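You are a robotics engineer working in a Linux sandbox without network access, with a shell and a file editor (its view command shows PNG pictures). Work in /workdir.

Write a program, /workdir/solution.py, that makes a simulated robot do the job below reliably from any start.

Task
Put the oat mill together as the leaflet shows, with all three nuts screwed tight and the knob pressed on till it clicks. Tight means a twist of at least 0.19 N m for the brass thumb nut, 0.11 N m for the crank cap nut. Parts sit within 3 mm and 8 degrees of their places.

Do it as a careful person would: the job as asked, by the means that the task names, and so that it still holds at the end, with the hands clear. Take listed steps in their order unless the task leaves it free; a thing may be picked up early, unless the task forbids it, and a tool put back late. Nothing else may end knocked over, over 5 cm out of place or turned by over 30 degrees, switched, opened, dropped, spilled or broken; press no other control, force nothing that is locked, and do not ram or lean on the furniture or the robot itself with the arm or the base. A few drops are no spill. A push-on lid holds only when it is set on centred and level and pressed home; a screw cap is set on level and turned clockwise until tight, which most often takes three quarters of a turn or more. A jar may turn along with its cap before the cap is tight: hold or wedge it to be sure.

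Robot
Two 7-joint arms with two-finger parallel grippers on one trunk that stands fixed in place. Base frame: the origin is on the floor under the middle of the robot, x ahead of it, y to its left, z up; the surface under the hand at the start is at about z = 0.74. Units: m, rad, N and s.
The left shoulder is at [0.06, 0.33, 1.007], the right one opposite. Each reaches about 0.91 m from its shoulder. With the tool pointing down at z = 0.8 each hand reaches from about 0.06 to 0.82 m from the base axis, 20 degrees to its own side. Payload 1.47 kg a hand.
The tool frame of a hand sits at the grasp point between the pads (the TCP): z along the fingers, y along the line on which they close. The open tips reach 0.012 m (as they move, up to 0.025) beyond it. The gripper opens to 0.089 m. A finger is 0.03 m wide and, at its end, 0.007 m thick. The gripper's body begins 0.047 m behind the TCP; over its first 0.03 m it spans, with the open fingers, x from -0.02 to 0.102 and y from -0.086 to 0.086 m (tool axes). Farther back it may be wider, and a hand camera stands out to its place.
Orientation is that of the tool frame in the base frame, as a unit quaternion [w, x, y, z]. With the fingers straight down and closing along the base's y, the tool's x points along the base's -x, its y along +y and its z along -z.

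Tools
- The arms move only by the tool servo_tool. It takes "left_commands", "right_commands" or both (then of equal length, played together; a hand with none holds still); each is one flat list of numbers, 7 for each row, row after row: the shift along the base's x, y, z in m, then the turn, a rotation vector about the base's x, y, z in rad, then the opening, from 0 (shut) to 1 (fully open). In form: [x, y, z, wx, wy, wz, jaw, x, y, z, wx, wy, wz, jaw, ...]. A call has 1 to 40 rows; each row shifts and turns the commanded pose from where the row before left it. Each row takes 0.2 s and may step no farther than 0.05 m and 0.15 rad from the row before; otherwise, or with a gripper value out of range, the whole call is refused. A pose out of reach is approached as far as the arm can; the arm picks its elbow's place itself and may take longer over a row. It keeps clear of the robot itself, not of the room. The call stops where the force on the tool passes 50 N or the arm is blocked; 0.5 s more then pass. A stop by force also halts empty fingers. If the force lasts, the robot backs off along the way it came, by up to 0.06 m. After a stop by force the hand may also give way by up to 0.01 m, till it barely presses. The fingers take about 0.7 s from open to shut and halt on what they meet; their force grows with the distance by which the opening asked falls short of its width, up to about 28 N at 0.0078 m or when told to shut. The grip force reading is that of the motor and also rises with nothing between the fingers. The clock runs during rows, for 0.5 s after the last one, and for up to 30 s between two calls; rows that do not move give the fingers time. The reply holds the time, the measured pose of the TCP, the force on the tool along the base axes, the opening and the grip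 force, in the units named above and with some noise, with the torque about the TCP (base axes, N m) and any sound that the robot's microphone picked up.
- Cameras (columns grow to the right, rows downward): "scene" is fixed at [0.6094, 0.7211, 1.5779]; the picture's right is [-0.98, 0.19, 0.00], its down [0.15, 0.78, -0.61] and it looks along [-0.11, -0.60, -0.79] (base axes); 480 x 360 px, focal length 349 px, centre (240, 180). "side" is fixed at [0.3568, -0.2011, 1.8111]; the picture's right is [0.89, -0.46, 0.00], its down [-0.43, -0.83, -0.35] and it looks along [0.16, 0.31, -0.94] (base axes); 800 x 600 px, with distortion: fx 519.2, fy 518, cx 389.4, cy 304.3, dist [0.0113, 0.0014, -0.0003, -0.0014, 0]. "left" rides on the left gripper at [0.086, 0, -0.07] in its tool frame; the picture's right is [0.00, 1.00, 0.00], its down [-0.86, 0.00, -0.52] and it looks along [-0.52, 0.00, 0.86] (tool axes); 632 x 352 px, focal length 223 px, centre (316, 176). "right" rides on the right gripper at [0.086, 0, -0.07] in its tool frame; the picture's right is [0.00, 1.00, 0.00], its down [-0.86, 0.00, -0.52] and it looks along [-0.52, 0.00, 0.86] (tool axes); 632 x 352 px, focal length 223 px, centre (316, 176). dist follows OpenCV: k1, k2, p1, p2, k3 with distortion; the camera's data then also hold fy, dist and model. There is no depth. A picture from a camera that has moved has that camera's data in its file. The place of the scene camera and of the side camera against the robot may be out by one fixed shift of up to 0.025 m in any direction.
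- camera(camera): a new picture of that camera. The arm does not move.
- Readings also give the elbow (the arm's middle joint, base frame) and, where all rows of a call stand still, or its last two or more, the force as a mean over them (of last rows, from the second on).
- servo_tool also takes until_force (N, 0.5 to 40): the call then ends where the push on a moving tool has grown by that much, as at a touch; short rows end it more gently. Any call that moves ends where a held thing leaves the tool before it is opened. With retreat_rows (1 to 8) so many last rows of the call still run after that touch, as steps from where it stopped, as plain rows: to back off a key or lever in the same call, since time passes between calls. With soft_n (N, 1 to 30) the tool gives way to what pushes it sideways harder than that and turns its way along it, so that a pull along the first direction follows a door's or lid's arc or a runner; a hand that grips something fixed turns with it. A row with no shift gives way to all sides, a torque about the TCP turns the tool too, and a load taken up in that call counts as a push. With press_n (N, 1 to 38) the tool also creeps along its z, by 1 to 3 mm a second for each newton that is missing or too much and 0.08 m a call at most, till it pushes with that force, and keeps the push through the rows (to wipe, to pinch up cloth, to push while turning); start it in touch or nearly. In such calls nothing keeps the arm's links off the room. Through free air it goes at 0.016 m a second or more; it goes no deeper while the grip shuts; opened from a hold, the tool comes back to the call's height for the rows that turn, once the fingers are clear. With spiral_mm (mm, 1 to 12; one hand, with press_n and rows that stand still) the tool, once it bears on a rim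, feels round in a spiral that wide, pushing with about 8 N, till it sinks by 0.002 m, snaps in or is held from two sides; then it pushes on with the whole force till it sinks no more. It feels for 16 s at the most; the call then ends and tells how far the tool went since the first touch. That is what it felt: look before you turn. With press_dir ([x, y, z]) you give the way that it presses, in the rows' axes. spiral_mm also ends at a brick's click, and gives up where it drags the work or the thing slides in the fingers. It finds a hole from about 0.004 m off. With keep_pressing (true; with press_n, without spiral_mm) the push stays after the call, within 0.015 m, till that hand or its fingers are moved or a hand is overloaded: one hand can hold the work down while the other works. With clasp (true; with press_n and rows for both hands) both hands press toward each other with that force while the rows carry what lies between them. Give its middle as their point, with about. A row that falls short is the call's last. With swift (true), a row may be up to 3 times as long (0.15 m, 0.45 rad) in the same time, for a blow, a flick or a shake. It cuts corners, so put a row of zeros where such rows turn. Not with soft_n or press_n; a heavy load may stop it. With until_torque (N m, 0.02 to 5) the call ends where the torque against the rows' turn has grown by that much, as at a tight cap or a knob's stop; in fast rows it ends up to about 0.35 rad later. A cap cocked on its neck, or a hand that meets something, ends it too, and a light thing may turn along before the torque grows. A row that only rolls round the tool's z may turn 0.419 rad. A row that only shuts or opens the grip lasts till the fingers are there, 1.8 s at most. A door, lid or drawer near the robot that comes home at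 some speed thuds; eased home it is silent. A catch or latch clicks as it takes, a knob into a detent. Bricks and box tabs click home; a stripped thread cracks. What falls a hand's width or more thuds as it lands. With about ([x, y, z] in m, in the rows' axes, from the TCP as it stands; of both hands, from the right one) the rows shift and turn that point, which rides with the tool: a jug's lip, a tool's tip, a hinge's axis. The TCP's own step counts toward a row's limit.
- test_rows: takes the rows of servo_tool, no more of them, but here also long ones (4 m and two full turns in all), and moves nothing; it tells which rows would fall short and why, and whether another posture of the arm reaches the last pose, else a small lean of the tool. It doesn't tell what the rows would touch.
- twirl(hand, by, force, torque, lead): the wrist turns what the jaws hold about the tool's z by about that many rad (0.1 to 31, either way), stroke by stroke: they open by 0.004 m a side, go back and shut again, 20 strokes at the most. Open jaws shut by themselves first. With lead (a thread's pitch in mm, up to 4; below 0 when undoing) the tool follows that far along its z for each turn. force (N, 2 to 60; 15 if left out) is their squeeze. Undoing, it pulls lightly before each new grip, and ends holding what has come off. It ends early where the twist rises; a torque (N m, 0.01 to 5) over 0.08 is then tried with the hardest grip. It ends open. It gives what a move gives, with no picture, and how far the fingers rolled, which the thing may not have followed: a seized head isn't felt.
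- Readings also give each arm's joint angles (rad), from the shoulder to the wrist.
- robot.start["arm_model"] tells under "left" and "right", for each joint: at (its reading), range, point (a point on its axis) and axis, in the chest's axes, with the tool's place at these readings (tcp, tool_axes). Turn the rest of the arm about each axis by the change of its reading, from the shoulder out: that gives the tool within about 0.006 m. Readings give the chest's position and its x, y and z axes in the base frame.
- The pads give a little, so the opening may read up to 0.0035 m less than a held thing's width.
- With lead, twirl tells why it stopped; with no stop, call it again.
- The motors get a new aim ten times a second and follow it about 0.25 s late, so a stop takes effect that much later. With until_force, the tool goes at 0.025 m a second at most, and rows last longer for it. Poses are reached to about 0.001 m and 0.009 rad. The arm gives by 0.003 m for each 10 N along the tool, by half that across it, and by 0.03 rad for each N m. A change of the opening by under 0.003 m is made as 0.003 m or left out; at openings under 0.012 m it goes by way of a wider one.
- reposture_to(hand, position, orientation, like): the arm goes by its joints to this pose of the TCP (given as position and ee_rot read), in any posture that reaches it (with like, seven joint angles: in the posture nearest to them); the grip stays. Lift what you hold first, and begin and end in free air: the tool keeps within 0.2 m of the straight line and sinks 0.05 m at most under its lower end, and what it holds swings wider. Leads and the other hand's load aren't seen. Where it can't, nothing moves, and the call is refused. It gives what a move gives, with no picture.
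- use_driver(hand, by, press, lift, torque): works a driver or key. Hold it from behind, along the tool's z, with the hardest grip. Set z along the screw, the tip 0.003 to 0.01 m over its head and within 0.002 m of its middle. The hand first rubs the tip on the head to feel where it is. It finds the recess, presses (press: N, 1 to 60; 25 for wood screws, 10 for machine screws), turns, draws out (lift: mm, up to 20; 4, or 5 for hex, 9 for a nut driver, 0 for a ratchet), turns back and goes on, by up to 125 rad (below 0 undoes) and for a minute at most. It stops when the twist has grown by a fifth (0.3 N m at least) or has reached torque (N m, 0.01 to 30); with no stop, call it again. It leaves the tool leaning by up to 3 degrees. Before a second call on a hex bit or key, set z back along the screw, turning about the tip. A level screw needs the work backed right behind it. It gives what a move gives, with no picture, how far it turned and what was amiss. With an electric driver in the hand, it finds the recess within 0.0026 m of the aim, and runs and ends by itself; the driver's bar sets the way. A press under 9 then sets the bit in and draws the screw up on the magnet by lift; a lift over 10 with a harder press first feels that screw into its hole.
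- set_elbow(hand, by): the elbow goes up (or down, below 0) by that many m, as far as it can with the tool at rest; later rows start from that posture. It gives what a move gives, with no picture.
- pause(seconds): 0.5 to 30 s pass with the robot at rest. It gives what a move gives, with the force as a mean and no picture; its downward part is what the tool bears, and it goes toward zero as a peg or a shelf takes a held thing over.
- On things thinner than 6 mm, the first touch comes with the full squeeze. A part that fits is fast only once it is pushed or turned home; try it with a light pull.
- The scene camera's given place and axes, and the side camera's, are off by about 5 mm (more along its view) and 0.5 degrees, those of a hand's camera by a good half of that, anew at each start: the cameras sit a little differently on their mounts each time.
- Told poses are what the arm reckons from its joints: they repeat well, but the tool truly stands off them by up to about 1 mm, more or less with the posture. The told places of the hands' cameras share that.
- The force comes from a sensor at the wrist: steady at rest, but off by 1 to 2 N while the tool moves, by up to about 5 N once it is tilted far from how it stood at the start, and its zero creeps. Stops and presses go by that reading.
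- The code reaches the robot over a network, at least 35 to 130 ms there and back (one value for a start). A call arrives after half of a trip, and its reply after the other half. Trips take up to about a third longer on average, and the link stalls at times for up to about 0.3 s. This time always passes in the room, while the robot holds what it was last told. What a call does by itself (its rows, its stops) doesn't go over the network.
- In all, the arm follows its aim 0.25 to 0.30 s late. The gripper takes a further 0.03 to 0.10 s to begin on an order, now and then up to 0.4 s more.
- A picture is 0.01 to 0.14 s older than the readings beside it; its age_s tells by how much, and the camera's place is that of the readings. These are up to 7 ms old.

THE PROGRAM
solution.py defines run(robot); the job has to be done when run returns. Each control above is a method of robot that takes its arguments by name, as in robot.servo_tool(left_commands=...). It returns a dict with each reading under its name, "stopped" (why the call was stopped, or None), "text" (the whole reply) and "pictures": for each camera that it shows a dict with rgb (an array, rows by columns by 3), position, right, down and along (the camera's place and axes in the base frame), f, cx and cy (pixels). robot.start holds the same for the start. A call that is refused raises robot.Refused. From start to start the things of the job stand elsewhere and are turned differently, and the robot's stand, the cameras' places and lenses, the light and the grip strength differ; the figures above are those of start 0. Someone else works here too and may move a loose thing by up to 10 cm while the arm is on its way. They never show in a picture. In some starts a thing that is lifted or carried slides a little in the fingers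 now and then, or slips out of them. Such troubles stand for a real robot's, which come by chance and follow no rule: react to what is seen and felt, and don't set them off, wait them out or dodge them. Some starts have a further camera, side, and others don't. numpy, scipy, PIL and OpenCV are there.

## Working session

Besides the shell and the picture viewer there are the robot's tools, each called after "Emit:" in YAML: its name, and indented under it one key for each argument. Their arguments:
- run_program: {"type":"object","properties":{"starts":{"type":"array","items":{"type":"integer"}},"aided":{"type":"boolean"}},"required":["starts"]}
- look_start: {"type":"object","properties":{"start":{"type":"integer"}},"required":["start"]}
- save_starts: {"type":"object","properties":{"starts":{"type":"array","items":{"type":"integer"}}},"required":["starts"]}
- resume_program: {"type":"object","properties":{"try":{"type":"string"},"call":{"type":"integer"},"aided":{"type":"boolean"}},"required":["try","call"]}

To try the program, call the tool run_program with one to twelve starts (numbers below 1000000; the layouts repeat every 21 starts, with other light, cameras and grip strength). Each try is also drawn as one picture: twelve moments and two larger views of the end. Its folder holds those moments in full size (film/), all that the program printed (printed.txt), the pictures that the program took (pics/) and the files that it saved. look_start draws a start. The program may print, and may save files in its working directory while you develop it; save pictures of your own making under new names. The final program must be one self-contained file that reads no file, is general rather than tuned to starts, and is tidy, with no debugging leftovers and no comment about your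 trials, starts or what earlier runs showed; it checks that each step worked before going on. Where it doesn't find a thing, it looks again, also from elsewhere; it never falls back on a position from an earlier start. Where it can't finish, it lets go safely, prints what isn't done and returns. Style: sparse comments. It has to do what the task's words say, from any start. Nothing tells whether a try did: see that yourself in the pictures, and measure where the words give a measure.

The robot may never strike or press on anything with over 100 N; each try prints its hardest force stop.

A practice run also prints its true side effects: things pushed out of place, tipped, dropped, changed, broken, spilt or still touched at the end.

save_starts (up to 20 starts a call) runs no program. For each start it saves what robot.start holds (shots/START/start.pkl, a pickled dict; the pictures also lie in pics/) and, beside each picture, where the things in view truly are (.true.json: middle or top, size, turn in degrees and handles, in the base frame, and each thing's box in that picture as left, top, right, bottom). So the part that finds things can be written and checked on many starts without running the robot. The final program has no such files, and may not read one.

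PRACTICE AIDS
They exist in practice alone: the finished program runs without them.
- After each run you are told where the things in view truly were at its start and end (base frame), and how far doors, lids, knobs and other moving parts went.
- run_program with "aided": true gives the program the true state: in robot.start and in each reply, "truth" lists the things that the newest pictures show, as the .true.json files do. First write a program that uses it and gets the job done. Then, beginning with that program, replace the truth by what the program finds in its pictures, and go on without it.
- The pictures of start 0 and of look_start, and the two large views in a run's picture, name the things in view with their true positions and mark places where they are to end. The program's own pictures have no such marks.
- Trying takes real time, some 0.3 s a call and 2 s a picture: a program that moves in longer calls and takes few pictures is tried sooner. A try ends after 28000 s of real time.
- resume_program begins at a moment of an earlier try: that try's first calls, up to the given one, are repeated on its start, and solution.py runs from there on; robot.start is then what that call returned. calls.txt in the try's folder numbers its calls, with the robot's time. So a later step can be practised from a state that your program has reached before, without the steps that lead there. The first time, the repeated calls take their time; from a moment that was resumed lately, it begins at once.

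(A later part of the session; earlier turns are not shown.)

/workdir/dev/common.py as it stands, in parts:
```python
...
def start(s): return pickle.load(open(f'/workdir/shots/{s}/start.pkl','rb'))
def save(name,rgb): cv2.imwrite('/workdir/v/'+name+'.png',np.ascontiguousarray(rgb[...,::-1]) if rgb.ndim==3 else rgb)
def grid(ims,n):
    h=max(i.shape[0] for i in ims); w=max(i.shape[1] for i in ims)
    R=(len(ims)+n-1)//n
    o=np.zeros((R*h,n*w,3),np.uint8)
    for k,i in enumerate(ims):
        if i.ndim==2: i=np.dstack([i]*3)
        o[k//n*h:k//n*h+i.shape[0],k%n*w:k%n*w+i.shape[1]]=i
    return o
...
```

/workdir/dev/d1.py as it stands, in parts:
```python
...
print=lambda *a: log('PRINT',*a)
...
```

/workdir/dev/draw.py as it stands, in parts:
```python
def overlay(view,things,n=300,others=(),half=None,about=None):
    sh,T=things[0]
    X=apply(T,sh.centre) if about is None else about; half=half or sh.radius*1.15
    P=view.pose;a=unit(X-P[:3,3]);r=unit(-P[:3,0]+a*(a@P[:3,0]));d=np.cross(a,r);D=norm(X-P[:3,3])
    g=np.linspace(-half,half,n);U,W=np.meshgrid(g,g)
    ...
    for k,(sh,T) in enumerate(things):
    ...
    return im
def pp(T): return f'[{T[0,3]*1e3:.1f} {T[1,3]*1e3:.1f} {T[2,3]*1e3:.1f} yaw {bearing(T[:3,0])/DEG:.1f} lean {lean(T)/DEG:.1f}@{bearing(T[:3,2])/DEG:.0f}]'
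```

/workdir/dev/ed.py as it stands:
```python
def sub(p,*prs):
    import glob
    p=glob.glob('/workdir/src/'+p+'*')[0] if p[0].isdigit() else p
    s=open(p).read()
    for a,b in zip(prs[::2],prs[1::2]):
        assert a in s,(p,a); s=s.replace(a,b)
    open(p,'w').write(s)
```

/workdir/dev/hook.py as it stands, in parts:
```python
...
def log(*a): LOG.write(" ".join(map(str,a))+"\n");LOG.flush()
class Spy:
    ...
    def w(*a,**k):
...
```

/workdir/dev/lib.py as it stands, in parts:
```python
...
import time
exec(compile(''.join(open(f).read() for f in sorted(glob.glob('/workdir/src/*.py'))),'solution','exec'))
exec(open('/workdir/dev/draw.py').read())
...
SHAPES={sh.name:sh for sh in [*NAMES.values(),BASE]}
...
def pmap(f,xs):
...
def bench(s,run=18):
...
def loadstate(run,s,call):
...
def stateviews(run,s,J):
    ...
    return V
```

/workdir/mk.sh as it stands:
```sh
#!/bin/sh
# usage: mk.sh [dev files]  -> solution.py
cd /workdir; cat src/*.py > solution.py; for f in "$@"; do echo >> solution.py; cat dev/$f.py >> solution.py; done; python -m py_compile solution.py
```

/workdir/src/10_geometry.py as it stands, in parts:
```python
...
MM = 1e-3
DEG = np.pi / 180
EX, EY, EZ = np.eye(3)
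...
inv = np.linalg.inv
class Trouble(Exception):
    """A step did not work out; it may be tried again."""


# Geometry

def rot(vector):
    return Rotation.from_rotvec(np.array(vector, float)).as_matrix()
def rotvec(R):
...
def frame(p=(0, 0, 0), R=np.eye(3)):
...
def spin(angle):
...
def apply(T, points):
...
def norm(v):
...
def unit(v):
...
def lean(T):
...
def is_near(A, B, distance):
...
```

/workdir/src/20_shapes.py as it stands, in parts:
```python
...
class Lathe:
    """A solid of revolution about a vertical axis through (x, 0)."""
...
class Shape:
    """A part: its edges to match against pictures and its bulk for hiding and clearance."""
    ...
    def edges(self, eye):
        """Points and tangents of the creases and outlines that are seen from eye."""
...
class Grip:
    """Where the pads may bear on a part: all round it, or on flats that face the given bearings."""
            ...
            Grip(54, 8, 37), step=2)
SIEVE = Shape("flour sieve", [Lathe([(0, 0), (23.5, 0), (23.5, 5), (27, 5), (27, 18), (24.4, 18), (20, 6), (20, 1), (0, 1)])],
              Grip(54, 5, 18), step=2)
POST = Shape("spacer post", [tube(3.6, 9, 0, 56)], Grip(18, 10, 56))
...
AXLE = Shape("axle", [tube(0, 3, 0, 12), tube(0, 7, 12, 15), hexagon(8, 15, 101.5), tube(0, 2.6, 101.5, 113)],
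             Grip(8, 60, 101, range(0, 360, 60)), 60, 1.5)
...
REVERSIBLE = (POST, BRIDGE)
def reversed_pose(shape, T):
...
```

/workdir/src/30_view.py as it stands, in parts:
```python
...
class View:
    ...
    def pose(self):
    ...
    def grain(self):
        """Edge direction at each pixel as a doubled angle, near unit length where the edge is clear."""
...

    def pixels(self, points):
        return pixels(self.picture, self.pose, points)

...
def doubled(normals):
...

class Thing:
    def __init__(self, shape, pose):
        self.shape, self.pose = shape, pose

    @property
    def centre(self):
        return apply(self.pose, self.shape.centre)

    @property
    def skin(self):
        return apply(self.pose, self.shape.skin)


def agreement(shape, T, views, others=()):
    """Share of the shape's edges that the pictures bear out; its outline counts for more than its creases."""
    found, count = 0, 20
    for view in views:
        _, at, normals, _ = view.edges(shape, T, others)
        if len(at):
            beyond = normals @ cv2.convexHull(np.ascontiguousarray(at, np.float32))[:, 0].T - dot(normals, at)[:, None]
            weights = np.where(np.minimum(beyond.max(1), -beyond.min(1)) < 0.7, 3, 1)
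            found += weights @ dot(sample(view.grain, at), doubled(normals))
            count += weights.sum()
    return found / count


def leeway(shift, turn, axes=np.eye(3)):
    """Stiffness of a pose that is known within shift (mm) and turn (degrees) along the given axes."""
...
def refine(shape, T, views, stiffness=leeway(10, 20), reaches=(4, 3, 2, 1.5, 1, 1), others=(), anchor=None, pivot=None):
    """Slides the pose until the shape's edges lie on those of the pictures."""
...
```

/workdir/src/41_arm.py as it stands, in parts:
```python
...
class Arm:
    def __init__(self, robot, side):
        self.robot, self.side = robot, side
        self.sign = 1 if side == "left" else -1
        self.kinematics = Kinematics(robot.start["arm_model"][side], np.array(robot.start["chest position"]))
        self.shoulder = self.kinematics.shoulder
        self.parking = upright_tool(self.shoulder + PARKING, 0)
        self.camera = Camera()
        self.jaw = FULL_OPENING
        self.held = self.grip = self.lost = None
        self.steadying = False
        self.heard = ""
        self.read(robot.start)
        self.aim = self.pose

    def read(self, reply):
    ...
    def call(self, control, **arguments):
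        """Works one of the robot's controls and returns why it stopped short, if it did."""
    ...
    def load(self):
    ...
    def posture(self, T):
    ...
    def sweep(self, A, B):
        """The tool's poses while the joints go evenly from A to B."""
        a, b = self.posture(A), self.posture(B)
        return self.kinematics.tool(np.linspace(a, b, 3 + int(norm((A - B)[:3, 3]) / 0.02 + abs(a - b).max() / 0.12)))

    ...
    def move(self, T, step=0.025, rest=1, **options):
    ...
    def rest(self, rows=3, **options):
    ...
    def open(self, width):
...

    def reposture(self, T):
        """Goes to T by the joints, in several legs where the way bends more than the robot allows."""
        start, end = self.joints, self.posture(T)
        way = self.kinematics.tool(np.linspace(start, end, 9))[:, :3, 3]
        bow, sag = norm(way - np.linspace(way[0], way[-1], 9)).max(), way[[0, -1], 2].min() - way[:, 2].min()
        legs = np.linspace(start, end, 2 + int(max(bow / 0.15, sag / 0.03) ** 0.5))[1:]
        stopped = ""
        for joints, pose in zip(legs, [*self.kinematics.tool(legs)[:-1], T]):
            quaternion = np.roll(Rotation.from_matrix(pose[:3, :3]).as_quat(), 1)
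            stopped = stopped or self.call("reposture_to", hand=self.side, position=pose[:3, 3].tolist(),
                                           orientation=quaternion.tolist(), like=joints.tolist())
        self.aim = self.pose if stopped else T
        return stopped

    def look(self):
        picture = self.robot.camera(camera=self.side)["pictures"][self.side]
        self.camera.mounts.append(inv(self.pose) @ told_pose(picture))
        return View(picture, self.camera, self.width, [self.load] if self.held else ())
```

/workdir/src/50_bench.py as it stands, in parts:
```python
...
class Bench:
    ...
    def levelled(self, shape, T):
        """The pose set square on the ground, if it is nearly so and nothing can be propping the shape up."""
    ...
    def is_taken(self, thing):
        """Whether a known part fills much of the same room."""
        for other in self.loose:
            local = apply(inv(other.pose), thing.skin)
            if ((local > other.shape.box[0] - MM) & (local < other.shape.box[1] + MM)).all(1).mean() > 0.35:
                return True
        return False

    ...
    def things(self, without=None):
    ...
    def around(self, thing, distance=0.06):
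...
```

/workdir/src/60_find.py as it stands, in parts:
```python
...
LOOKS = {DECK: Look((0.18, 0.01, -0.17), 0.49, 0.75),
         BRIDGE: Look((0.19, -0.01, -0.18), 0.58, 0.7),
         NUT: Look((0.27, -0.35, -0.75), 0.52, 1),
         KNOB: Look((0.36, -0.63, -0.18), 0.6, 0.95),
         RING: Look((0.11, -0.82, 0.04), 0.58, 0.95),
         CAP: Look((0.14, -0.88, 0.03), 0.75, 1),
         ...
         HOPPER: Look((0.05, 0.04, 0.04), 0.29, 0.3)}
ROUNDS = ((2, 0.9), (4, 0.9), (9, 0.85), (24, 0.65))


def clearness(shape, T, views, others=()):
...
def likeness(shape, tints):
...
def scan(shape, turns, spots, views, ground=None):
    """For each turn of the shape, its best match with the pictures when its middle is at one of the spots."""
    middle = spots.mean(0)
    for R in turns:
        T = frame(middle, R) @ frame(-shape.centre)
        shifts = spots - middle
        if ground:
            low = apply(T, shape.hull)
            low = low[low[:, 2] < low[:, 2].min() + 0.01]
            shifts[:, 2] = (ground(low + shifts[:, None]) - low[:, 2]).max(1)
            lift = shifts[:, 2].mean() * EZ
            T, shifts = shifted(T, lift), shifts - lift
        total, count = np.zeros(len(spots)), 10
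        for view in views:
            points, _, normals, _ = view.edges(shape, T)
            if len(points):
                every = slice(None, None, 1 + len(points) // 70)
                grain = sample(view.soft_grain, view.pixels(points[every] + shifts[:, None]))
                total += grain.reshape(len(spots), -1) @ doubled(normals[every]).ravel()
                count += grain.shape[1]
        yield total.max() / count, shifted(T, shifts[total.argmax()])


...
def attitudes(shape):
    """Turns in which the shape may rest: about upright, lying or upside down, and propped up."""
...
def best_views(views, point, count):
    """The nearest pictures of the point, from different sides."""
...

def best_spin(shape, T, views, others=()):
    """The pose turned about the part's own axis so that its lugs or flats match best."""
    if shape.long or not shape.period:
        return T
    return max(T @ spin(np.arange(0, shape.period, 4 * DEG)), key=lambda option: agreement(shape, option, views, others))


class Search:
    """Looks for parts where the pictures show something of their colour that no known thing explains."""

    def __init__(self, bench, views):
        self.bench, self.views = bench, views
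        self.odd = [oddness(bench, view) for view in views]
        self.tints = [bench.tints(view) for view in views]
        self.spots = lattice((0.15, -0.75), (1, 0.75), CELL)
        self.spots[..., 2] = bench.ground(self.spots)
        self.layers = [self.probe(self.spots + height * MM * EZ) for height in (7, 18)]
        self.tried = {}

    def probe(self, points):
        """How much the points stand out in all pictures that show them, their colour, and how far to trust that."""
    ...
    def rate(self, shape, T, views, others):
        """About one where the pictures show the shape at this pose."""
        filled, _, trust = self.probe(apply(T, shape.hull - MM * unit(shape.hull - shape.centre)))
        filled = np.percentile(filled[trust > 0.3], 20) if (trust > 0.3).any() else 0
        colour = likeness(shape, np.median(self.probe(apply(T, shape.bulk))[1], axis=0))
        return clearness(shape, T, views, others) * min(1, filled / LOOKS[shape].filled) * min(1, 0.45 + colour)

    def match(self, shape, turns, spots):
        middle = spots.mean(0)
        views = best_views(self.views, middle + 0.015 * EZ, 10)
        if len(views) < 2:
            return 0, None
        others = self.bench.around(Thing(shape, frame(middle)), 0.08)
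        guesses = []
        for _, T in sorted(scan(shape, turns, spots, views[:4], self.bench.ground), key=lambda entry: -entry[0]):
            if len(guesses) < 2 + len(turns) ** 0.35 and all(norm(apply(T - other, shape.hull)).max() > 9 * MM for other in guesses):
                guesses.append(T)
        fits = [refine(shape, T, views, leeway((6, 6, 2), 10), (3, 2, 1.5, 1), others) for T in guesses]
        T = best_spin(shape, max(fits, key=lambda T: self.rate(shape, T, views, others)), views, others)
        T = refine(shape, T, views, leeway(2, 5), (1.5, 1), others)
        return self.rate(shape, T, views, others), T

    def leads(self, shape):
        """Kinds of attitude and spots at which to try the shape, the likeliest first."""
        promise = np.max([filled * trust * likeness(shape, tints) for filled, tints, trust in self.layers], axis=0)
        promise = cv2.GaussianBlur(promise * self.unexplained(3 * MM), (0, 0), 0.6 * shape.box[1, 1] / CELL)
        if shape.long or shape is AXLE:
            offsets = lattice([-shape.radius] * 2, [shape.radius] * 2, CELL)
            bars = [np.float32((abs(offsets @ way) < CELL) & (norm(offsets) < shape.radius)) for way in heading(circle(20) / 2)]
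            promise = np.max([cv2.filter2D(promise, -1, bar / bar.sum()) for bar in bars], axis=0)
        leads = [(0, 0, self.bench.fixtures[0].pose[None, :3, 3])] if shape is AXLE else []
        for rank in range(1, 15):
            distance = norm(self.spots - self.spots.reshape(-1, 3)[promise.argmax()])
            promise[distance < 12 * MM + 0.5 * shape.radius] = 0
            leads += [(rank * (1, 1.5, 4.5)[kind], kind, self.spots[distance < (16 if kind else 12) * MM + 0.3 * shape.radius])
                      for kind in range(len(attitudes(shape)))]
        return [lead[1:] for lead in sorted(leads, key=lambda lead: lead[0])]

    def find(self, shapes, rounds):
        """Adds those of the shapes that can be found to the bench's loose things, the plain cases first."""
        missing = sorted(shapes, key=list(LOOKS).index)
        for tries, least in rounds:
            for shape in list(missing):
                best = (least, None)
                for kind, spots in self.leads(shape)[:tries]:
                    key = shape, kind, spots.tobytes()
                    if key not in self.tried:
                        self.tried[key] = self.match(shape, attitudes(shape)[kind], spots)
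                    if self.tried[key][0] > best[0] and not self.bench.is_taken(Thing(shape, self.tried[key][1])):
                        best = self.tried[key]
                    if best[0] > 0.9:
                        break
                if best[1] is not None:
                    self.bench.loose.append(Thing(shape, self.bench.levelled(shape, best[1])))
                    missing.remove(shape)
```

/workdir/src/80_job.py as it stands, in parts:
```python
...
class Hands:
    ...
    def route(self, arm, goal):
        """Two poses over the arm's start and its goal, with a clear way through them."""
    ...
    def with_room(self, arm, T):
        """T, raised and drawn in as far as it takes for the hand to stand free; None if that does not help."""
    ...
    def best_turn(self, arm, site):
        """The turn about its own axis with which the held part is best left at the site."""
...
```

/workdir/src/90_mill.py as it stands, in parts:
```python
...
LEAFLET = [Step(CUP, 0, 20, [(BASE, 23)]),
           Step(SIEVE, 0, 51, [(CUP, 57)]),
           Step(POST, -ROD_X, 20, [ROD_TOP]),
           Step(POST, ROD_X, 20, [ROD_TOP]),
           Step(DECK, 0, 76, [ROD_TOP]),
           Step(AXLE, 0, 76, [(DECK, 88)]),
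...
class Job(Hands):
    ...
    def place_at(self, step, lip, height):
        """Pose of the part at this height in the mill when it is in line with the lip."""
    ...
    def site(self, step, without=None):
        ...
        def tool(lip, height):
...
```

```bash
cd /workdir/dev; cat > lg <<'EOF'
#!/usr/bin/env python3
# lg RUN START FROMCALL TOCALL [width]: log lines between two call numbers (at most 45 lines)
import sys,glob,re
r,s,a,b=map(int,sys.argv[1:5]);w=int(sys.argv[5]) if len(sys.argv)>5 else 150;n=0;out=[]
for l in open(f'/workdir/runs/{r:03d}_start{s}/log.txt'):
    m=re.match(r'  #(\d+)',l)
    if m: n=int(m[1])
    if a<=n<=b and not l.startswith('  here'): out.append(re.sub(r' +',' ',l.rstrip()).replace("{'until_force': ","uf").replace("{'stopped': \"stopped in ","").replace("; the commanded pose now lies on the row's line, as far along as the tool got","")[:w])
print('\n'.join(out[:45]))
EOF
chmod +x lg
cat > mkres.py <<'EOF'
import sys,base64,zlib
r,s,c=map(int,sys.argv[1:4])
b=base64.b64encode(zlib.compress(open(f'/workdir/runs/{r:03d}_start{s}/state{c}.pkl','rb').read())).decode()
open('/workdir/dev/res.py','w').write(f'''
import base64,zlib,io
STATE="{b}"
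CALLS[0]={c}
_init=Job.__init__
def _resume(J,robot):
    A={{sh.name:sh for sh in globals().values() if isinstance(sh,Shape)}};A.update(Thing=Thing,Bench=Bench,Camera=Camera)
    class Un(pickle.Unpickler):
        def persistent_load(s,n): return A[n]
    b,done,arms,model=Un(io.BytesIO(zlib.decompress(base64.b64decode(STATE)))).load()
    robot.start=dict(robot.start,arm_model=model);robot.start.setdefault("chest position",[0,0,1.0071]);_init(J,robot);J.bench,J.done=b,done
    for a,x in zip(J.arms,arms):
        a.camera,a.aim,a.jaw,a.held,a.lost=x
        if a.held: a.grip=a.held.shape.grip
Job.__init__=_resume
Job.survey=lambda J: None
''')
EOF
python mkres.py 22 23 194
cat > e4.py <<'EOF'
def _run(robot):
    J=Job(robot);a=J.arms[0];st=LEAFLET[1]
    turn=J.best_turn(a,J.site(st));T=J.place_at(st,st.lips[0],77)@turn@inv(a.held.pose)@frame(-.05*EY);T=J.with_room(a,T)
    A,B=J.route(a,T);q0,q1=a.joints,a.posture(B);log(q0,q1)
    for s in (1,.5,1,.75,1,.87,1):
        q=q0+(q1-q0)*s;P=a.kinematics.tool(q[None])[0]
        try: a.call("reposture_to",hand=a.side,position=P[:3,3].tolist(),orientation=np.roll(Rotation.from_matrix(P[:3,:3]).as_quat(),1).tolist(),like=q.tolist());log(s,'ok',a.joints,q)
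        except Trouble as e: log(s,e)
    r=robot.r.test_rows(left_commands=[*(B-a.pose)[:3,3],*rotvec(B@inv(a.pose)),0]);log(r['text'][:600])
    log(a.move(B),a.joints)
EOF
cd ..; ./mk.sh draw hook d1 res e4
```

```text
(no output)
```

Emit:
resume_program:
  try: "022_start23"
  call: 193

```text
start 23: the program ran to its end; ended at 347 s after 9 calls; force stops 0; side effects: mill sieve is still touched; picture: runs/023_start23/film.png
truly, at the start (base frame, m): flour cup middle [0.573, 0.127, 0.767], turned 62.0 degrees; flour sieve middle [0.767, 0.225, 0.754], turned -21.0 degrees; spacer post middle [0.795, 0.333, 0.768], turned 123.0 degrees; spacer post middle [0.634, 0.115, 0.777], turned -147.0 degrees; spacer post middle [0.682, 0.2, 0.777], turned -90.0 degrees; spacer post middle [0.41, 0.063, 0.768], turned -121.0 degrees; burr deck middle [0.525, -0.06, 0.759], turned -90.0 degrees; mill axle middle [0.682, -0.225, 0.806], turned -90.0 degrees; cone burr middle [0.796, -0.36, 0.754], turned -140.0 degrees; ring burr middle [0.452, 0.145, 0.76], turned 157.0 degrees; mill hopper middle [0.617, 0.294, 0.77], turned 30.0 degrees; mill bridge middle [0.453, -0.06, 0.755], turned -90.0 degrees; mill crank middle [0.604, -0.426, 0.757], turned -162.0 degrees; brass thumb nut middle [0.457, -0.222, 0.757], turned 122.0 degrees; brass thumb nut middle [0.743, -0.074, 0.757], turned 77.0 degrees; crank cap nut middle [0.592, -0.365, 0.758], turned -90.0 degrees
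truly, at the end (base frame, m): flour cup middle [0.632, -0.061, 0.787], turned 160.0 degrees; flour sieve middle [0.741, -0.121, 1.005], turned -73.0 degrees; spacer post middle [0.795, 0.333, 0.768], turned 123.0 degrees; spacer post middle [0.634, 0.115, 0.777], turned -147.0 degrees; spacer post middle [0.682, 0.2, 0.777], turned -90.0 degrees; spacer post middle [0.41, 0.063, 0.768], turned -121.0 degrees; burr deck middle [0.525, -0.06, 0.759], turned -90.0 degrees; mill axle middle [0.682, -0.225, 0.806], turned -90.0 degrees; cone burr middle [0.796, -0.36, 0.754], turned -140.0 degrees; ring burr middle [0.452, 0.145, 0.76], turned 157.0 degrees; mill hopper middle [0.617, 0.294, 0.77], turned 30.0 degrees; mill bridge middle [0.453, -0.06, 0.755], turned -90.0 degrees; mill crank middle [0.604, -0.426, 0.757], turned -162.0 degrees; brass thumb nut middle [0.457, -0.222, 0.757], turned 122.0 degrees; brass thumb nut middle [0.743, -0.074, 0.757], turned 77.0 degrees; crank cap nut middle [0.592, -0.365, 0.758], turned -90.0 degrees
```

```bash
cd /workdir; cut -c1-500 runs/023_start23/log.txt | head -30
```

```text
[-0.33 -0.28  0.84  2.27 -0.24  0.65 -2.6 ] [-0.03  0.32  0.82  1.91 -1.6   0.85  1.86]
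1 the robot refused a move (it found no way there; nothing moved)
  #196 331s l repos  -> [ 556.5   60.4 1015.4] F [0.9 0.  0.1] w53.6  
0.5 ok [-0.3   0.03  0.96  2.08 -0.92  0.76 -0.37] [-0.18  0.02  0.83  2.09 -0.92  0.75 -0.37]
  #197 334s l repos  -> [ 616.1  -11.1 1018.5] F [0.7 0.2 0.5] w53.6  
1 ok [ 0.03  0.31  0.75  1.9  -1.58  0.83  1.86] [-0.03  0.32  0.82  1.91 -1.6   0.85  1.86]
  #198 336s l repos  -> [ 586.    29.  1016.8] F [0.8 0.1 0.4] w53.6  
0.75 ok [-0.07  0.17  0.8   2.   -1.25  0.8   0.75] [-0.1   0.17  0.83  2.   -1.26  0.8   0.74]
  #199 338s l repos  -> [ 615.8  -10.7 1018.1] F [0.6 0.1 0.6] w53.6  
1 ok [ 0.01  0.31  0.78  1.91 -1.59  0.83  1.86] [-0.03  0.32  0.82  1.91 -1.6   0.85  1.86]
  #200 340s l repos  -> [ 600.6   11.  1018. ] F [ 0.9 -0.2  0.2] w53.6  
0.87 ok [-0.04  0.24  0.8   1.95 -1.41  0.81  1.27] [-0.07  0.25  0.83  1.95 -1.42  0.82  1.28]
  #201 341s l repos  -> [ 615.9  -11.2 1017.7] F [0.5 0.2 0.5] w53.6  
1 ok [ 0.03  0.31  0.76  1.9  -1.58  0.83  1.86] [-0.03  0.32  0.82  1.91 -1.6   0.85  1.86]
every row is in reach
  #202 347s l servo 25 [ 104.9 -116.6    1.1]  -> [ 718.2 -124.9 1018.1] F [1.  0.5 0.8] w53.6 {'left hand out of reach, approached as far as the arm can': 'row 24 (row 24: the arm is stretched; short by 0.004 m and 0.052 rad)'} 
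 [ 0.58  1.19  0.84  0.31 -1.16  1.31 -1.94]
END cpu 0.20102702499999991 calls 202
```

```bash
cd /workdir/dev; cat > q.py <<'EOF'
from lib import *
J=loadstate(22,23,194);V=stateviews(22,23,J)
T=frame((.5426,.1038,.7758),spin(172.9*DEG)[:3,:3]@rot(89.7*DEG*EY))
T=refine(SIEVE,T,V[48:58]);print(pp(T))
S=frame((.7655,.2249,.7459),rot(12.7*DEG*EY))
save('a',grid([overlay(v,[(SIEVE,T)],330,half=.034) for v in V[48:58:2]]+[overlay(v,[(SIEVE,S)],330,half=.036) for v in V[42:45]+best_views(V[:26],S[:3,3],2)],5))
EOF
python q.py
```

```text
[542.4 103.8 776.0 yaw -6.9 lean 90.3@173]
```

View /workdir/v/a.png

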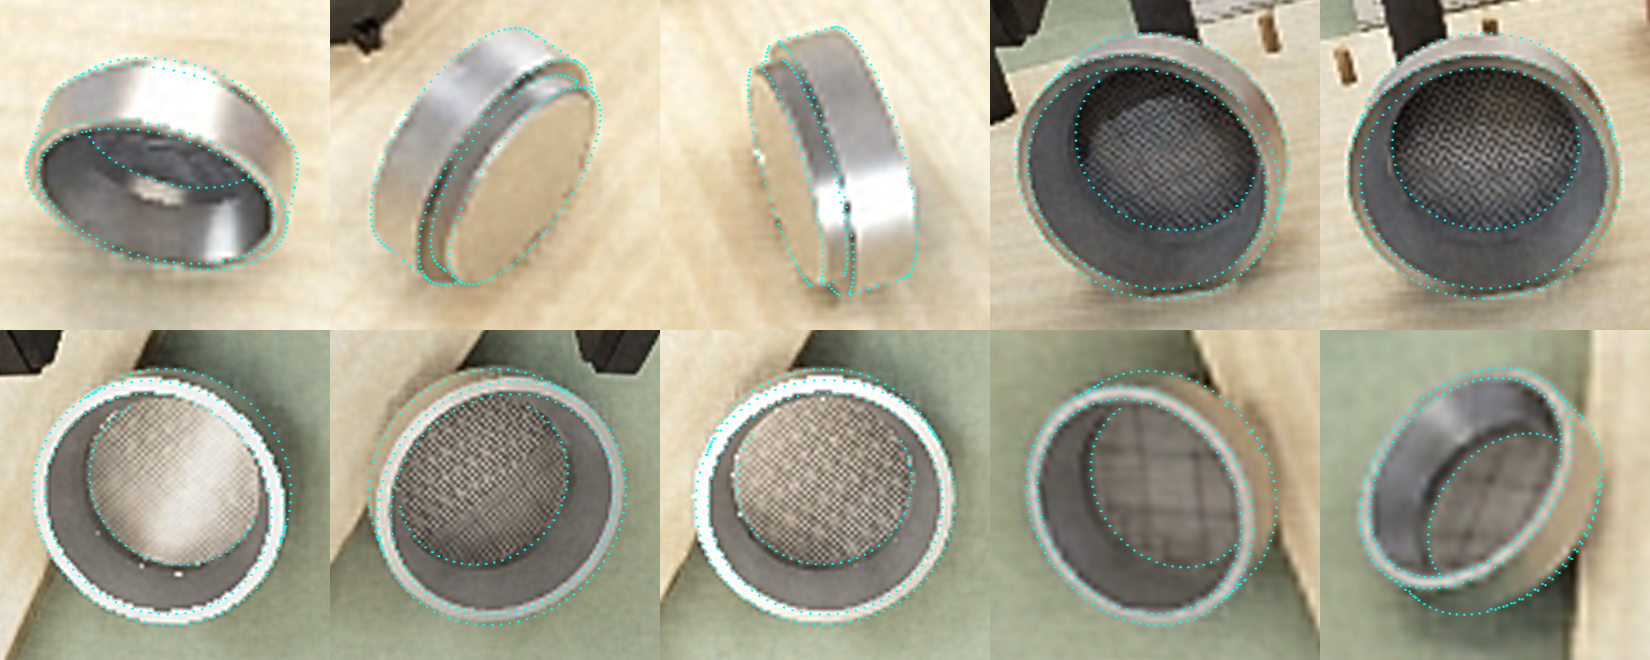

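```bash
cd /workdir/dev; cat > q.py <<'EOF'
from lib import *
J=loadstate(22,23,84);V=stateviews(22,23,J);b=J.bench
T=frame((.5426,.1038,.7758),spin(172.9*DEG)[:3,:3]@rot(89.7*DEG*EY))
S=frame((.7655,.2249,.7459),rot(12.7*DEG*EY))
old=[t for t in b.loose if t.shape is SIEVE][0];b.loose.remove(old)
Q=Search(b,V[:26]);Q.find([SIEVE],ROUNDS);print([(k[1],round(float(v[0]),2),pp(v[1])) for k,v in Q.tried.items() if v[0]>.4])
vs=best_views(V[:26],S[:3,3],10)
def mk(p): 
    ro,zs,rf,ri,rl,zl,zf=p
    return Shape('s',[Lathe([(0,0),(rf,0),(rf,zs),(ro,zs),(ro,18),(ri,18),(rl,zl),(rl,zf),(0,zf)])],step=2)
def f(p):
    sh=mk(p);return np.array([agreement(sh,refine(sh,X,v,reaches=(1.5,1)),v) for X,v in((T,V[48:58]),(S,V[42:45]),(S,vs))])
p=np.array([27,5,23.5,24.4,20,6,1.]);best=f(p);print(best)
for it in range(2):
  for k,d in enumerate([.3,1,.5,.3,.4,1,1]):
    for s in(1,-1):
        q=p.copy();q[k]+=s*d
        if q[6]<.5: continue
        r=f(q)
        if r.sum()>best.sum(): p,best=q,r;break
print(p,best)
EOF
time python q.py
```

```text
[(0, 0.89, '[765.3 225.0 745.9 yaw -75.7 lean 13.1@-1]'), (1, 0.91, '[768.8 225.1 764.4 yaw -0.1 lean 169.1@-179]')]
[0.5514 0.7173 0.3885]
[27.   6.  22.5 24.4 20.4  8.   1. ] [0.5698 0.7277 0.4025]
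real	0m8.721s
user	0m8.389s
sys	0m0.460s
```

```bash
cd /workdir/dev; cat > q.py <<'EOF'
from ed import sub
import re
def cut(p,a,b,new):
    import glob
    p=glob.glob('/workdir/src/'+p+'*')[0];s=open(p).read();i=s.index(a);j=s.index(b,i) if b else len(s);open(p,'w').write(s[:i]+new+s[j:])
open('ed.py','a').write('''def cut(p,a,b,new):
    import glob
    p=glob.glob('/workdir/src/'+p+'*')[0];s=open(p).read();i=s.index(a);j=s.index(b,i) if b else len(s);open(p,'w').write(s[:i]+new+s[j:])
''')
sub('10','''    """A step did not work out; it may be tried again."""
''','''    """A step did not work out; it may be tried again."""


class Refusal(Trouble):
    """The robot would not make a move."""
''')
sub('20','[(0, 0), (23.5, 0), (23.5, 5), (27, 5), (27, 18), (24.4, 18), (20, 6), (20, 1), (0, 1)]','[(0, 0), (23, 0), (23, 6), (27, 6), (27, 18), (24.4, 18), (20.4, 7), (20.4, 1), (0, 1)]','Grip(54, 5, 18)','Grip(54, 6, 18)')
sub('30','''    def pixels(self, points):
''','''    def without(self, things):
        """This picture with the things' edges taken out, so that they cannot pass for those of something else."""
        mask = np.ones_like(self.free)
        for thing in things:
            _, at, normals, gain = self.edges(thing.shape, thing.pose)
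            along = normals @ [[0, 1], [-1, 0]] * norm(gain)[:, None] * 0.6 * thing.shape.step
            cv2.polylines(mask, list(np.ascontiguousarray(np.stack([at - along, at + along], 1) + 0.5, np.int32)), False, 0, 2)
        view = copy.copy(self)
        view.grain = self.grain * mask[..., None]
        vars(view).pop("soft_grain", None)
        return view

    def pixels(self, points):
''')
cut('41','    def reposture(self','    def look(','''    def reposture(self, T, joints=None, splits=3):
        """Goes to T by the joints, in shorter legs where the way bends more than the robot allows."""
        joints = self.posture(T) if joints is None else joints
        way = self.kinematics.tool(np.linspace(self.joints, joints, 9))
        at = way[:, :3, 3]
        bow, sag = norm(at - np.linspace(at[0], at[-1], 9)).max(), at[[0, -1], 2].min() - at[:, 2].min()
        if bow < 0.17 and sag < 0.04:
            with contextlib.suppress(Refusal):
                stopped = self.call("reposture_to", hand=self.side, position=T[:3, 3].tolist(), like=joints.tolist(),
                                    orientation=np.roll(Rotation.from_matrix(T[:3, :3]).as_quat(), 1).tolist())
                self.aim = self.pose if stopped else T
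                return stopped
        if not splits:
            raise Refusal("the arm finds no way")
        return self.reposture(way[4], (self.joints + joints) / 2, splits - 1) or self.reposture(T, joints, splits - 1)

''')
sub('41','''            self.aim = self.pose
            raise Trouble(f"the robot refused''','''            raise Refusal(f"the robot refused''',
'a, b = self.posture(A), self.posture(B)','a, b = self.joints if is_near(A, self.aim, MM) else self.posture(A), self.posture(B)')
sub('60','''        self.bench, self.views = bench, views
''','''        self.bench, self.focus = bench, focus
        self.views = [view.without([bench.board, *bench.things()]) for view in views]
''','def __init__(self, bench, views):','def __init__(self, bench, views, focus=None):',
'''        return clearness(shape, T, views, others) * min(1, filled / LOOKS[shape].filled) * min(1, 0.45 + colour)

    def match(self, shape, turns, spots):
        middle = spots.mean(0)
        views = best_views(self.views, middle + 0.015 * EZ, 10)
        if len(views) < 2:
            return 0, None
        others = self.bench.around(Thing(shape, frame(middle)), 0.08)
''','''        usual = 0.92 if lean(T) > 135 * DEG else 1
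        return clearness(shape, T, views, others) * min(1, filled / LOOKS[shape].filled) * min(1, 0.45 + colour) * usual

    def setting(self, shape, spot):
        """The pictures by which to judge the shape at this spot, and the things that may hide it there."""
        return best_views(self.views, spot, 10), self.bench.around(Thing(shape, frame(spot)), 0.08)

    def match(self, shape, turns, spots):
        views, others = self.setting(shape, spots.mean(0) + 0.015 * EZ)
        if len(views) < 2:
            return Sighting(0, None)
''','''        T = best_spin(shape, max(fits, key=lambda T: self.rate(shape, T, views, others)), views, others)
        T = refine(shape, T, views, leeway(2, 5), (1.5, 1), others)
        return self.rate(shape, T, views, others), T
''','''        T = max(fits, key=lambda T: self.rate(shape, T, views, others))
        ways = [T] if shape in REVERSIBLE else [T, reversed_pose(shape, T)]
        fits = [refine(shape, best_spin(shape, T, views, others), views, leeway(2, 5), (2, 1.5, 1), others) for T in ways]
        return max((Sighting(self.rate(shape, T, views, others), Thing(shape, T)) for T in fits), key=by_rating)
''','''        for rank in range(1, 15):
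            distance = norm(self.spots - self.spots.reshape(-1, 3)[promise.argmax()])
''','''        for rank in range(1, 15):
            peak = self.focus if rank == 1 and self.focus is not None else self.spots.reshape(-1, 3)[promise.argmax()]
            distance = norm((self.spots - peak)[..., :2])
            distance -= distance.min()
''','''ROUNDS = ((2, 0.9), (4, 0.9), (9, 0.85), (24, 0.65))
''','''ROUNDS = ((2, 0.9), (4, 0.9), (9, 0.85), (16, 0.7))

Sighting = collections.namedtuple("Sighting", "rating thing")


def by_rating(entry):
    return entry[0]
''')
cut('60','    def find(self',None,'''    def is_sure(self, sighting):
        """Anything but a plain, upright part has to be seen from near by."""
        near = self.focus is not None and norm((sighting.thing.centre - self.focus)[:2]) < 0.06
        return near or (sighting.rating > 0.85 and lean(sighting.thing.pose) < 20 * DEG)

    def accept(self, thing):
        self.bench.loose.append(Thing(thing.shape, self.bench.levelled(thing.shape, thing.pose)))
        self.views = [view.without([thing]) for view in self.views]
        for key, (rating, other) in self.tried.items():
            if rating > 0.4 and norm(other.centre - thing.centre) < 0.15:
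                rating = self.rate(other.shape, other.pose, *self.setting(other.shape, other.centre))
                self.tried[key] = Sighting(rating, other)

    def find(self, shapes):
        """Adds the shapes that it is sure of to the bench's loose things, and returns sightings of the rest."""
        missing = sorted(shapes, key=list(LOOKS).index)
        for tries, least in ROUNDS:
            for shape in list(missing):
                for kind, spots in self.leads(shape)[:tries]:
                    key = shape, kind, spots.tobytes()
                    if key not in self.tried and not any(map(self.is_sure, self.sightings(shape, 0.9))):
                        self.tried[key] = self.match(shape, attitudes(shape)[kind], spots)
                for sighting in filter(self.is_sure, self.sightings(shape, least)[:missing.count(shape)]):
                    self.accept(sighting.thing)
                    missing.remove(shape)
                    break
        return [sighting for shape in set(missing) for sighting in self.sightings(shape, 0.4)]

    def sightings(self, shape, least):
        return sorted((entry for key, entry in self.tried.items() if key[0] is shape and entry.rating > least),
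                      key=by_rating, reverse=True)
''')
sub('60','''        """About one where the pictures show the shape at this pose."""
''','''        """About one where the pictures show the shape at this pose."""
        if self.bench.is_taken(Thing(shape, T)):
            return 0
''')
sub('50','''        for other in self.loose:
            local = apply(inv(other.pose), thing.skin)
''','''        for other in self.loose + self.fitted:
            local = apply(inv(other.pose) @ thing.pose, thing.shape.bulk)
''')
EOF
python q.py; cat > q.py <<'EOF'
from lib import *
def job(x):
    call,a,b_,focus,sh=x
    J=loadstate(22,23,call);V=stateviews(22,23,J);b=J.bench;b.loose=[t for t in b.loose if t.shape.name!=sh];n=len(b.loose);t=time.time()
    Q=Search(b,V[a:b_],focus and np.array(focus));h=Q.find([SHAPES[sh]])
    print(call,a,round(time.time()-t),'FOUND',[(t.centre*1e3).round() for t in b.loose[n:]],[(k[1],round(float(v[0]),2),(v[1].centre*1e3).round()) for k,v in Q.tried.items() if v[0]>.4],flush=True)
_a=Search.accept
def acc(S,t): print('accept',t.shape.name,[round(float(e.rating),2) for e in S.sightings(t.shape,.5)],pp(t.pose));_a(S,t)
Search.accept=acc
pmap(job,[(346,94,100,(.588,-.085,.75),'axle'),(467,128,154,None,'axle'),(467,160,166,(.58,.137,.75),'axle'),(467,166,172,(.49,-.04,.75),'axle'),(84,0,26,None,'flour sieve'),(421,110,116,(.48,-.035,.75),'axle')])
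EOF
python q.py
```

```text
346 94 15 FOUND [] [(1, 0.64, array([567., -91., 758.])), (1, 0.81, array([488., -35., 755.])), (1, 0.71, array([569., -70., 755.])), (1, 0.67, array([571., -30., 757.]))]
467 128 23 FOUND [] [(1, 0.83, array([569., -83., 755.])), (1, 0.79, array([478., -80., 752.])), (1, 0.8, array([569., -60., 758.])), (1, 0.43, array([493., -34., 756.])), (1, 0.85, array([569., -83., 755.]))]
467 160 12 FOUND [] [(1, 0.63, array([582., 138., 758.])), (1, 0.49, array([473., -52., 758.])), (1, 0.64, array([567., -35., 759.])), (1, 0.66, array([476., -69., 758.]))]
467 166 12 FOUND [] [(1, 0.85, array([566., -66., 754.])), (1, 0.75, array([567., -33., 757.])), (1, 0.72, array([565., -86., 755.])), (1, 0.63, array([567., -20., 758.])), (1, 0.95, array([575., 134., 758.])), (0, 0.41, array([ 783., -261.,  796.]))]
84 0 17 FOUND [] [(0, 0.71, array([767., 225., 755.])), (1, 0.71, array([767., 225., 755.])), (0, 0.71, array([767., 225., 755.])), (1, 0.7, array([767., 225., 755.])), (0, 0.7, array([767., 225., 755.])), (2, 0.71, array([767., 225., 755.])), (1, 0.5, array([767., 227., 756.])), (1, 0.7, array([767., 225., 755.])), (2, 0.7, array([767., 225., 755.]))]
421 110 13 FOUND [] [(1, 0.6, array([489., -32., 757.])), (1, 0.85, array([567., -51., 755.])), (1, 0.83, array([567., -56., 755.])), (1, 0.73, array([565., -88., 756.])), (1, 0.57, array([568., -16., 758.]))]
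```

```bash
cd /workdir/dev; cat > q.py <<'EOF'
from lib import *
J=loadstate(22,23,467);V=stateviews(22,23,J);b=J.bench;b.loose=[t for t in b.loose if t.shape.name!='axle'];ims=[]
for a,c in((160,(.582,.138,.749)),(166,(.566,-.066,.749)),(110,(.489,-.033,.749))):
    Q=Search(b,V[a:a+6]);c=np.array(c);r,th=Q.match(AXLE,attitudes(AXLE)[1],Q.spots[norm(Q.spots-c)<.012])
    vs,oth=Q.setting(AXLE,c);T=th.pose
    fl,_,tr=Q.probe(apply(T,AXLE.hull-MM*unit(AXLE.hull-AXLE.centre)))
    print(r,agreement(AXLE,T,vs,oth),agreement(AXLE,T,V[a:a+6],oth),np.percentile(fl,20),np.median(Q.probe(apply(T,AXLE.bulk))[1],0),len(AXLE.bulk),len(AXLE.hull))
    ims+=[overlay(v,[(AXLE,T)],300) for v in vs[:5]]
    k=Q.views.index(vs[0]);w=copy.copy(vs[0]);w.rgb=np.uint8(np.dstack([Q.odd[k][...,0],norm(w.grain).clip(0,1),0*w.free])*255);ims.append(overlay(w,[(AXLE,T)],300))
save('a',grid(ims,6))
EOF
python q.py
```

```text
1.08335909018203 0.4652979244657981 0.4652979244657981 0.71977687 [ 0.0792 -0.0845  0.0514] 32 18
0.6768849536749758 0.2775228310067401 0.3327724057197378 0.9730748 [ 0.1205 -0.2164 -0.0188] 32 18
0.606251091990923 0.40983969830133976 0.425286824854127 0.44487855 [0.0838 0.03   0.0612] 32 18
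```

View /workdir/v/a.png

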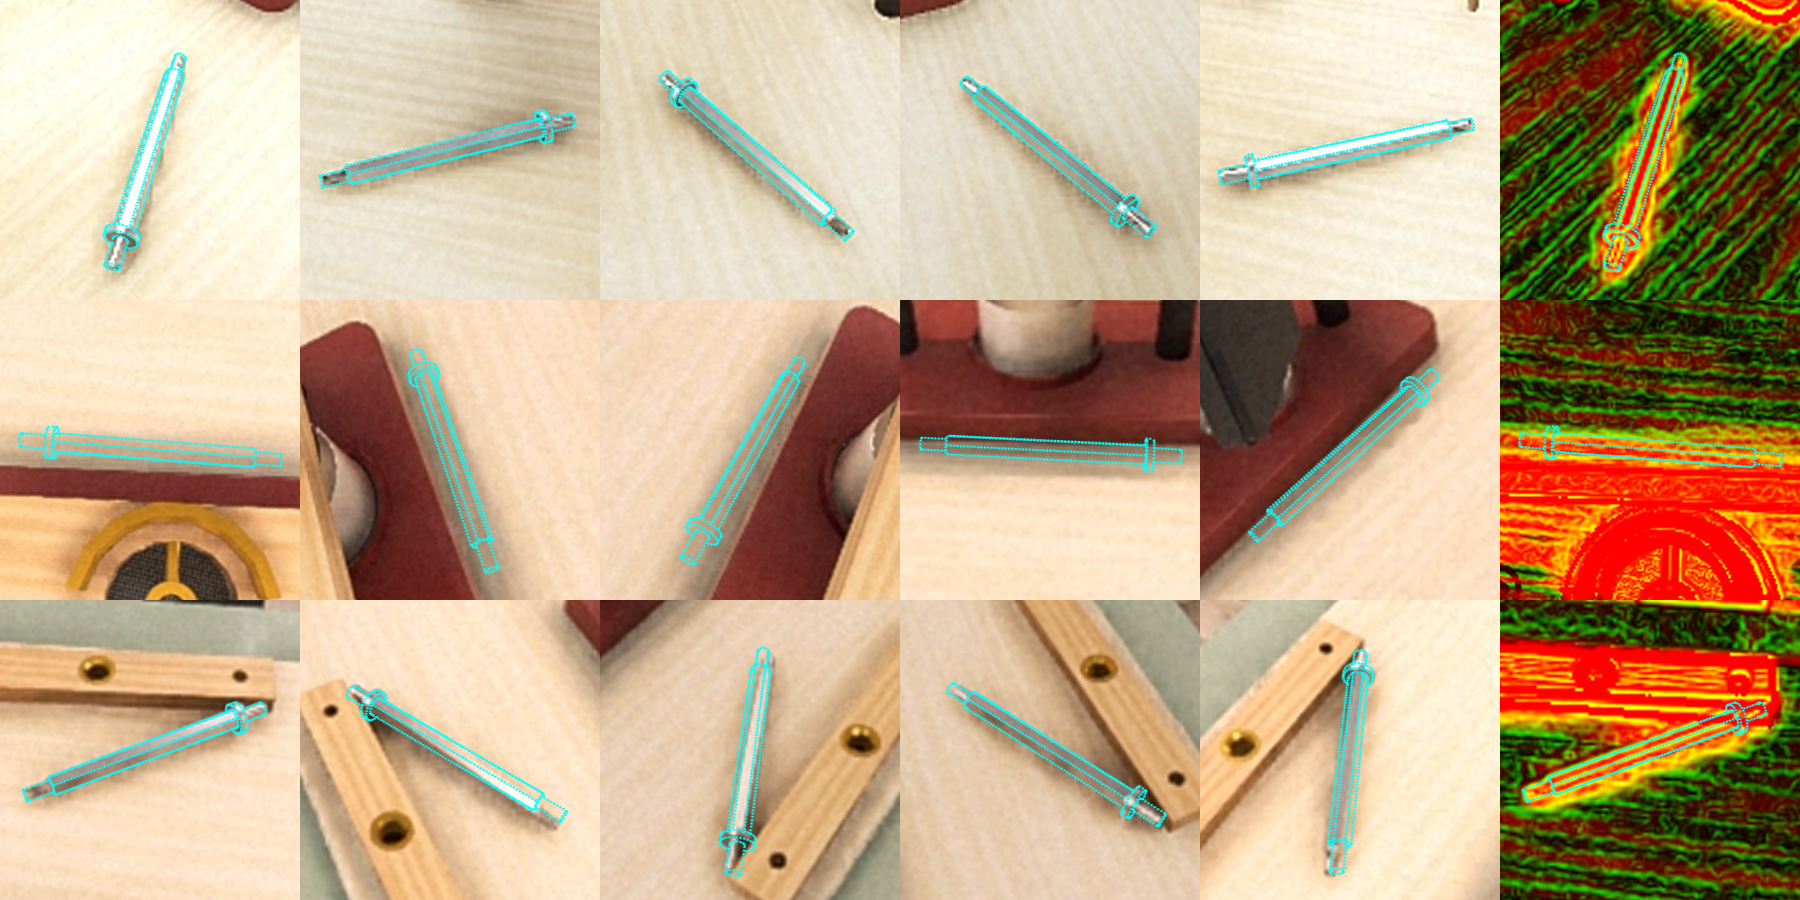

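```bash
cd /workdir/dev; python - <<'EOF'
from ed import *
sub('30','''            weights = np.where(np.minimum(beyond.max(1), -beyond.min(1)) < 0.7, 3, 1)
''','''            weights = balanced(normals, np.where(np.minimum(beyond.max(1), -beyond.min(1)) < 0.7, 3, 1))
''','''class Thing:
''','''def balanced(normals, weights):
    """Weights for edges such that plain stripes, as of wood or a shadow, bear out nothing."""
    return weights * (1 - doubled(normals) @ np.average(doubled(normals), 0, weights))


class Thing:
''')
sub('60','''                total += grain.reshape(len(spots), -1) @ doubled(normals[every]).ravel()
                count += grain.shape[1]
''','''                weights = balanced(normals[every], np.ones(grain.shape[1]))
                total += grain.reshape(len(spots), -1) @ (weights[:, None] * doubled(normals[every])).ravel()
                count += weights.sum()
''')
EOF
cat > f3.py <<'EOF'
from lib import *
def job(x):
    run,s,call,a,b_,focus,sh=x
    J=loadstate(run,s,call);V=stateviews(run,s,J);b=J.bench;b.loose=[t for t in b.loose if t.shape.name!=sh];n=len(b.loose);t=time.time()
    Q=Search(b,V[a:b_],focus and np.array(focus));Q.acc=[];h=Q.find([SHAPES[sh]])
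    print(call,a,f'{time.time()-t:.0f}s',Q.acc,'|',*[f'{v[0]:.2f}{(v[1].centre*1e3).astype(int)}' for v in h[:4]],flush=True)
_a=Search.accept
def acc(S,t): S.acc.append((f'{S.sightings(t.shape,.5)[0].rating:.2f}',str((t.centre*1e3).astype(int))));_a(S,t)
Search.accept=acc
pmap(job,[(22,23,*x) for x in[(346,94,100,(.588,-.085,.75),'axle'),(467,128,154,None,'axle'),(467,160,166,(.58,.137,.75),'axle'),(467,166,172,(.49,-.04,.75),'axle'),(84,0,26,None,'flour sieve'),(421,110,116,(.48,-.035,.75),'axle')]])
EOF
python f3.py
```

```text
346 94 15s [] | 0.51[484 -36 757]
467 128 23s [] | 0.80[488 -32 754]
467 160 12s [] | 0.46[581 137 757]
467 166 13s [] |
84 0 18s [] | 0.71[767 224 754] 0.71[767 224 754] 0.70[767 224 754] 0.70[767 224 754]
421 110 14s [] |
```

```bash
cd /workdir/dev; python - <<'EOF'
from ed import *
cut('60','def best_spin','class Search','''def aligned(shape, T, views, others=()):
    """The pose slid along a slender part and turned about a keyed one until its ends, lugs or flats match best."""
    def best(options):
        return max(T @ options, key=lambda option: agreement(shape, option, views, others))

    if shape.long or shape is AXLE:
        T = best(frame(np.arange(-12, 13, 1.5)[:, None] * MM * (EX if shape.long else EZ)))
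    if shape.period and not shape.long:
        T = best(spin(np.arange(0, shape.period, 4 * DEG)))
    return T


''')
sub('60','best_spin(','aligned(')
EOF
python f3.py; cat > q.py <<'EOF'
from lib import *
J=loadstate(22,23,84);V=stateviews(22,23,J);b=J.bench
S=frame((.7655,.2249,.7459),rot(12.7*DEG*EY));b.loose=[t for t in b.loose if t.shape is not SIEVE]
Q=Search(b,V[:26]);vs,oth=Q.setting(SIEVE,S[:3,3]+.015*EZ);sh=SIEVE;T=refine(sh,S,vs)
fl,_,tr=Q.probe(apply(T,sh.hull-MM*unit(sh.hull-sh.centre)));col=np.median(Q.probe(apply(T,sh.bulk))[1],0)
print(agreement(sh,T,vs,oth),agreement(sh,T,[V[v.n] for v in vs],oth),np.percentile(fl,20),col,likeness(sh,col))
EOF
python q.py
```

```text
346 94 20s [] | 0.51[484 -36 757]
467 128 31s [] | 0.80[488 -32 754]
467 160 16s [] | 0.46[581 137 757]
467 166 17s [] |
84 0 17s [] | 0.71[767 224 754] 0.71[767 224 754] 0.70[767 224 754] 0.70[767 224 754]
421 110 17s [] |
0.3034014251974215 0.3932977074118951 1.032713 [ 0.0557 -0.2851  0.0334] 0.986748228352724
```

```bash
cd /workdir/dev; python - <<'EOF'
from ed import *
cut('30','    def without(','    def pixels(self','')
sub('60','''        self.bench, self.focus = bench, focus
        self.views = [view.without([bench.board, *bench.things()]) for view in views]
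''','''        self.bench, self.views, self.focus = bench, views, focus
''','''        if self.bench.is_taken(Thing(shape, T)):
            return 0
''','')
cut('60','    def setting(','    def match(','')
sub('60','''        views, others = self.setting(shape, spots.mean(0) + 0.015 * EZ)
        if len(views) < 2:
            return Sighting(0, None)
''','''        middle = spots.mean(0) + 0.015 * EZ
        views = best_views(self.views, middle, 10)
        if len(views) < 2:
            return Sighting(0, None)
        others = self.bench.around(Thing(shape, frame(middle)), 0.08)
''')
cut('60','    def accept(','    def find(','''    def accept(self, thing):
        self.bench.loose.append(Thing(thing.shape, self.bench.levelled(thing.shape, thing.pose)))
        for key, (rating, other) in self.tried.items():
            if rating and self.bench.is_taken(other):
                self.tried[key] = Sighting(0, None)

''')
EOF
cat > q.py <<'EOF'
from lib import *
J=loadstate(22,23,467);V=stateviews(22,23,J);b=J.bench;b.loose=[t for t in b.loose if t.shape.name!='axle'];ims=[]
for a,e,c in((160,166,(.582,.138,.749)),(94,100,(.489,-.033,.749)),(110,116,(.489,-.033,.749)),(128,154,(.489,-.033,.749))):
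    Q=Search(b,V[a:e]);c=np.array(c);r,th=Q.match(AXLE,attitudes(AXLE)[1],Q.spots[norm(Q.spots-c)<.03])
    vs=best_views(Q.views,c,10);oth=b.around(th);T=th.pose
    fl,_,tr=Q.probe(apply(T,AXLE.hull-MM*unit(AXLE.hull-AXLE.centre)))
    print(round(r,2),pp(T),np.round([agreement(AXLE,T,[v],oth) for v in vs],2),np.sort(fl).round(1)[::2],np.median(Q.probe(apply(T,AXLE.bulk))[1],0))
    ims+=[overlay(v,[(AXLE,T)],200,half=.016,about=apply(T,z*EZ)) for v in vs[:4] for z in(.012,.102)]
save('a',grid(ims,8))
EOF
python q.py
```

```text
0.46 [555.8 187.9 756.0 yaw 26.3 lean 88.3@-63] [0.26 0.32 0.25 0.25 0.22 0.22] [0.3 0.3 0.6 0.7 0.9 1.  1.  1.  1. ] [ 0.0819 -0.0521  0.0476]
0.58 [462.1 15.9 754.4 yaw 19.5 lean 86.3@-67] [0.15 0.18 0.16 0.3  0.22 0.31] [0.4 0.5 0.8 1.  1.  1.  1.  1.  1. ] [ 0.0911 -0.0489  0.0555]
0.36 [461.6 17.3 755.5 yaw -64.0 lean 88.7@-61] [0.4  0.2  0.17 0.21 0.18 0.13] [0.4 0.4 0.5 0.9 0.9 1.  1.  1.  1. ] [0.0831 0.0301 0.0608]
0.81 [462.8 17.4 756.0 yaw 28.3 lean 91.5@-63] [0.24 0.39 0.3  0.33 0.21 0.29 0.24 0.21 0.35 0.28] [0.7 0.8 0.8 0.9 0.9 1.  1.  1.  1. ] [ 0.1158 -0.1501  0.0424]
```

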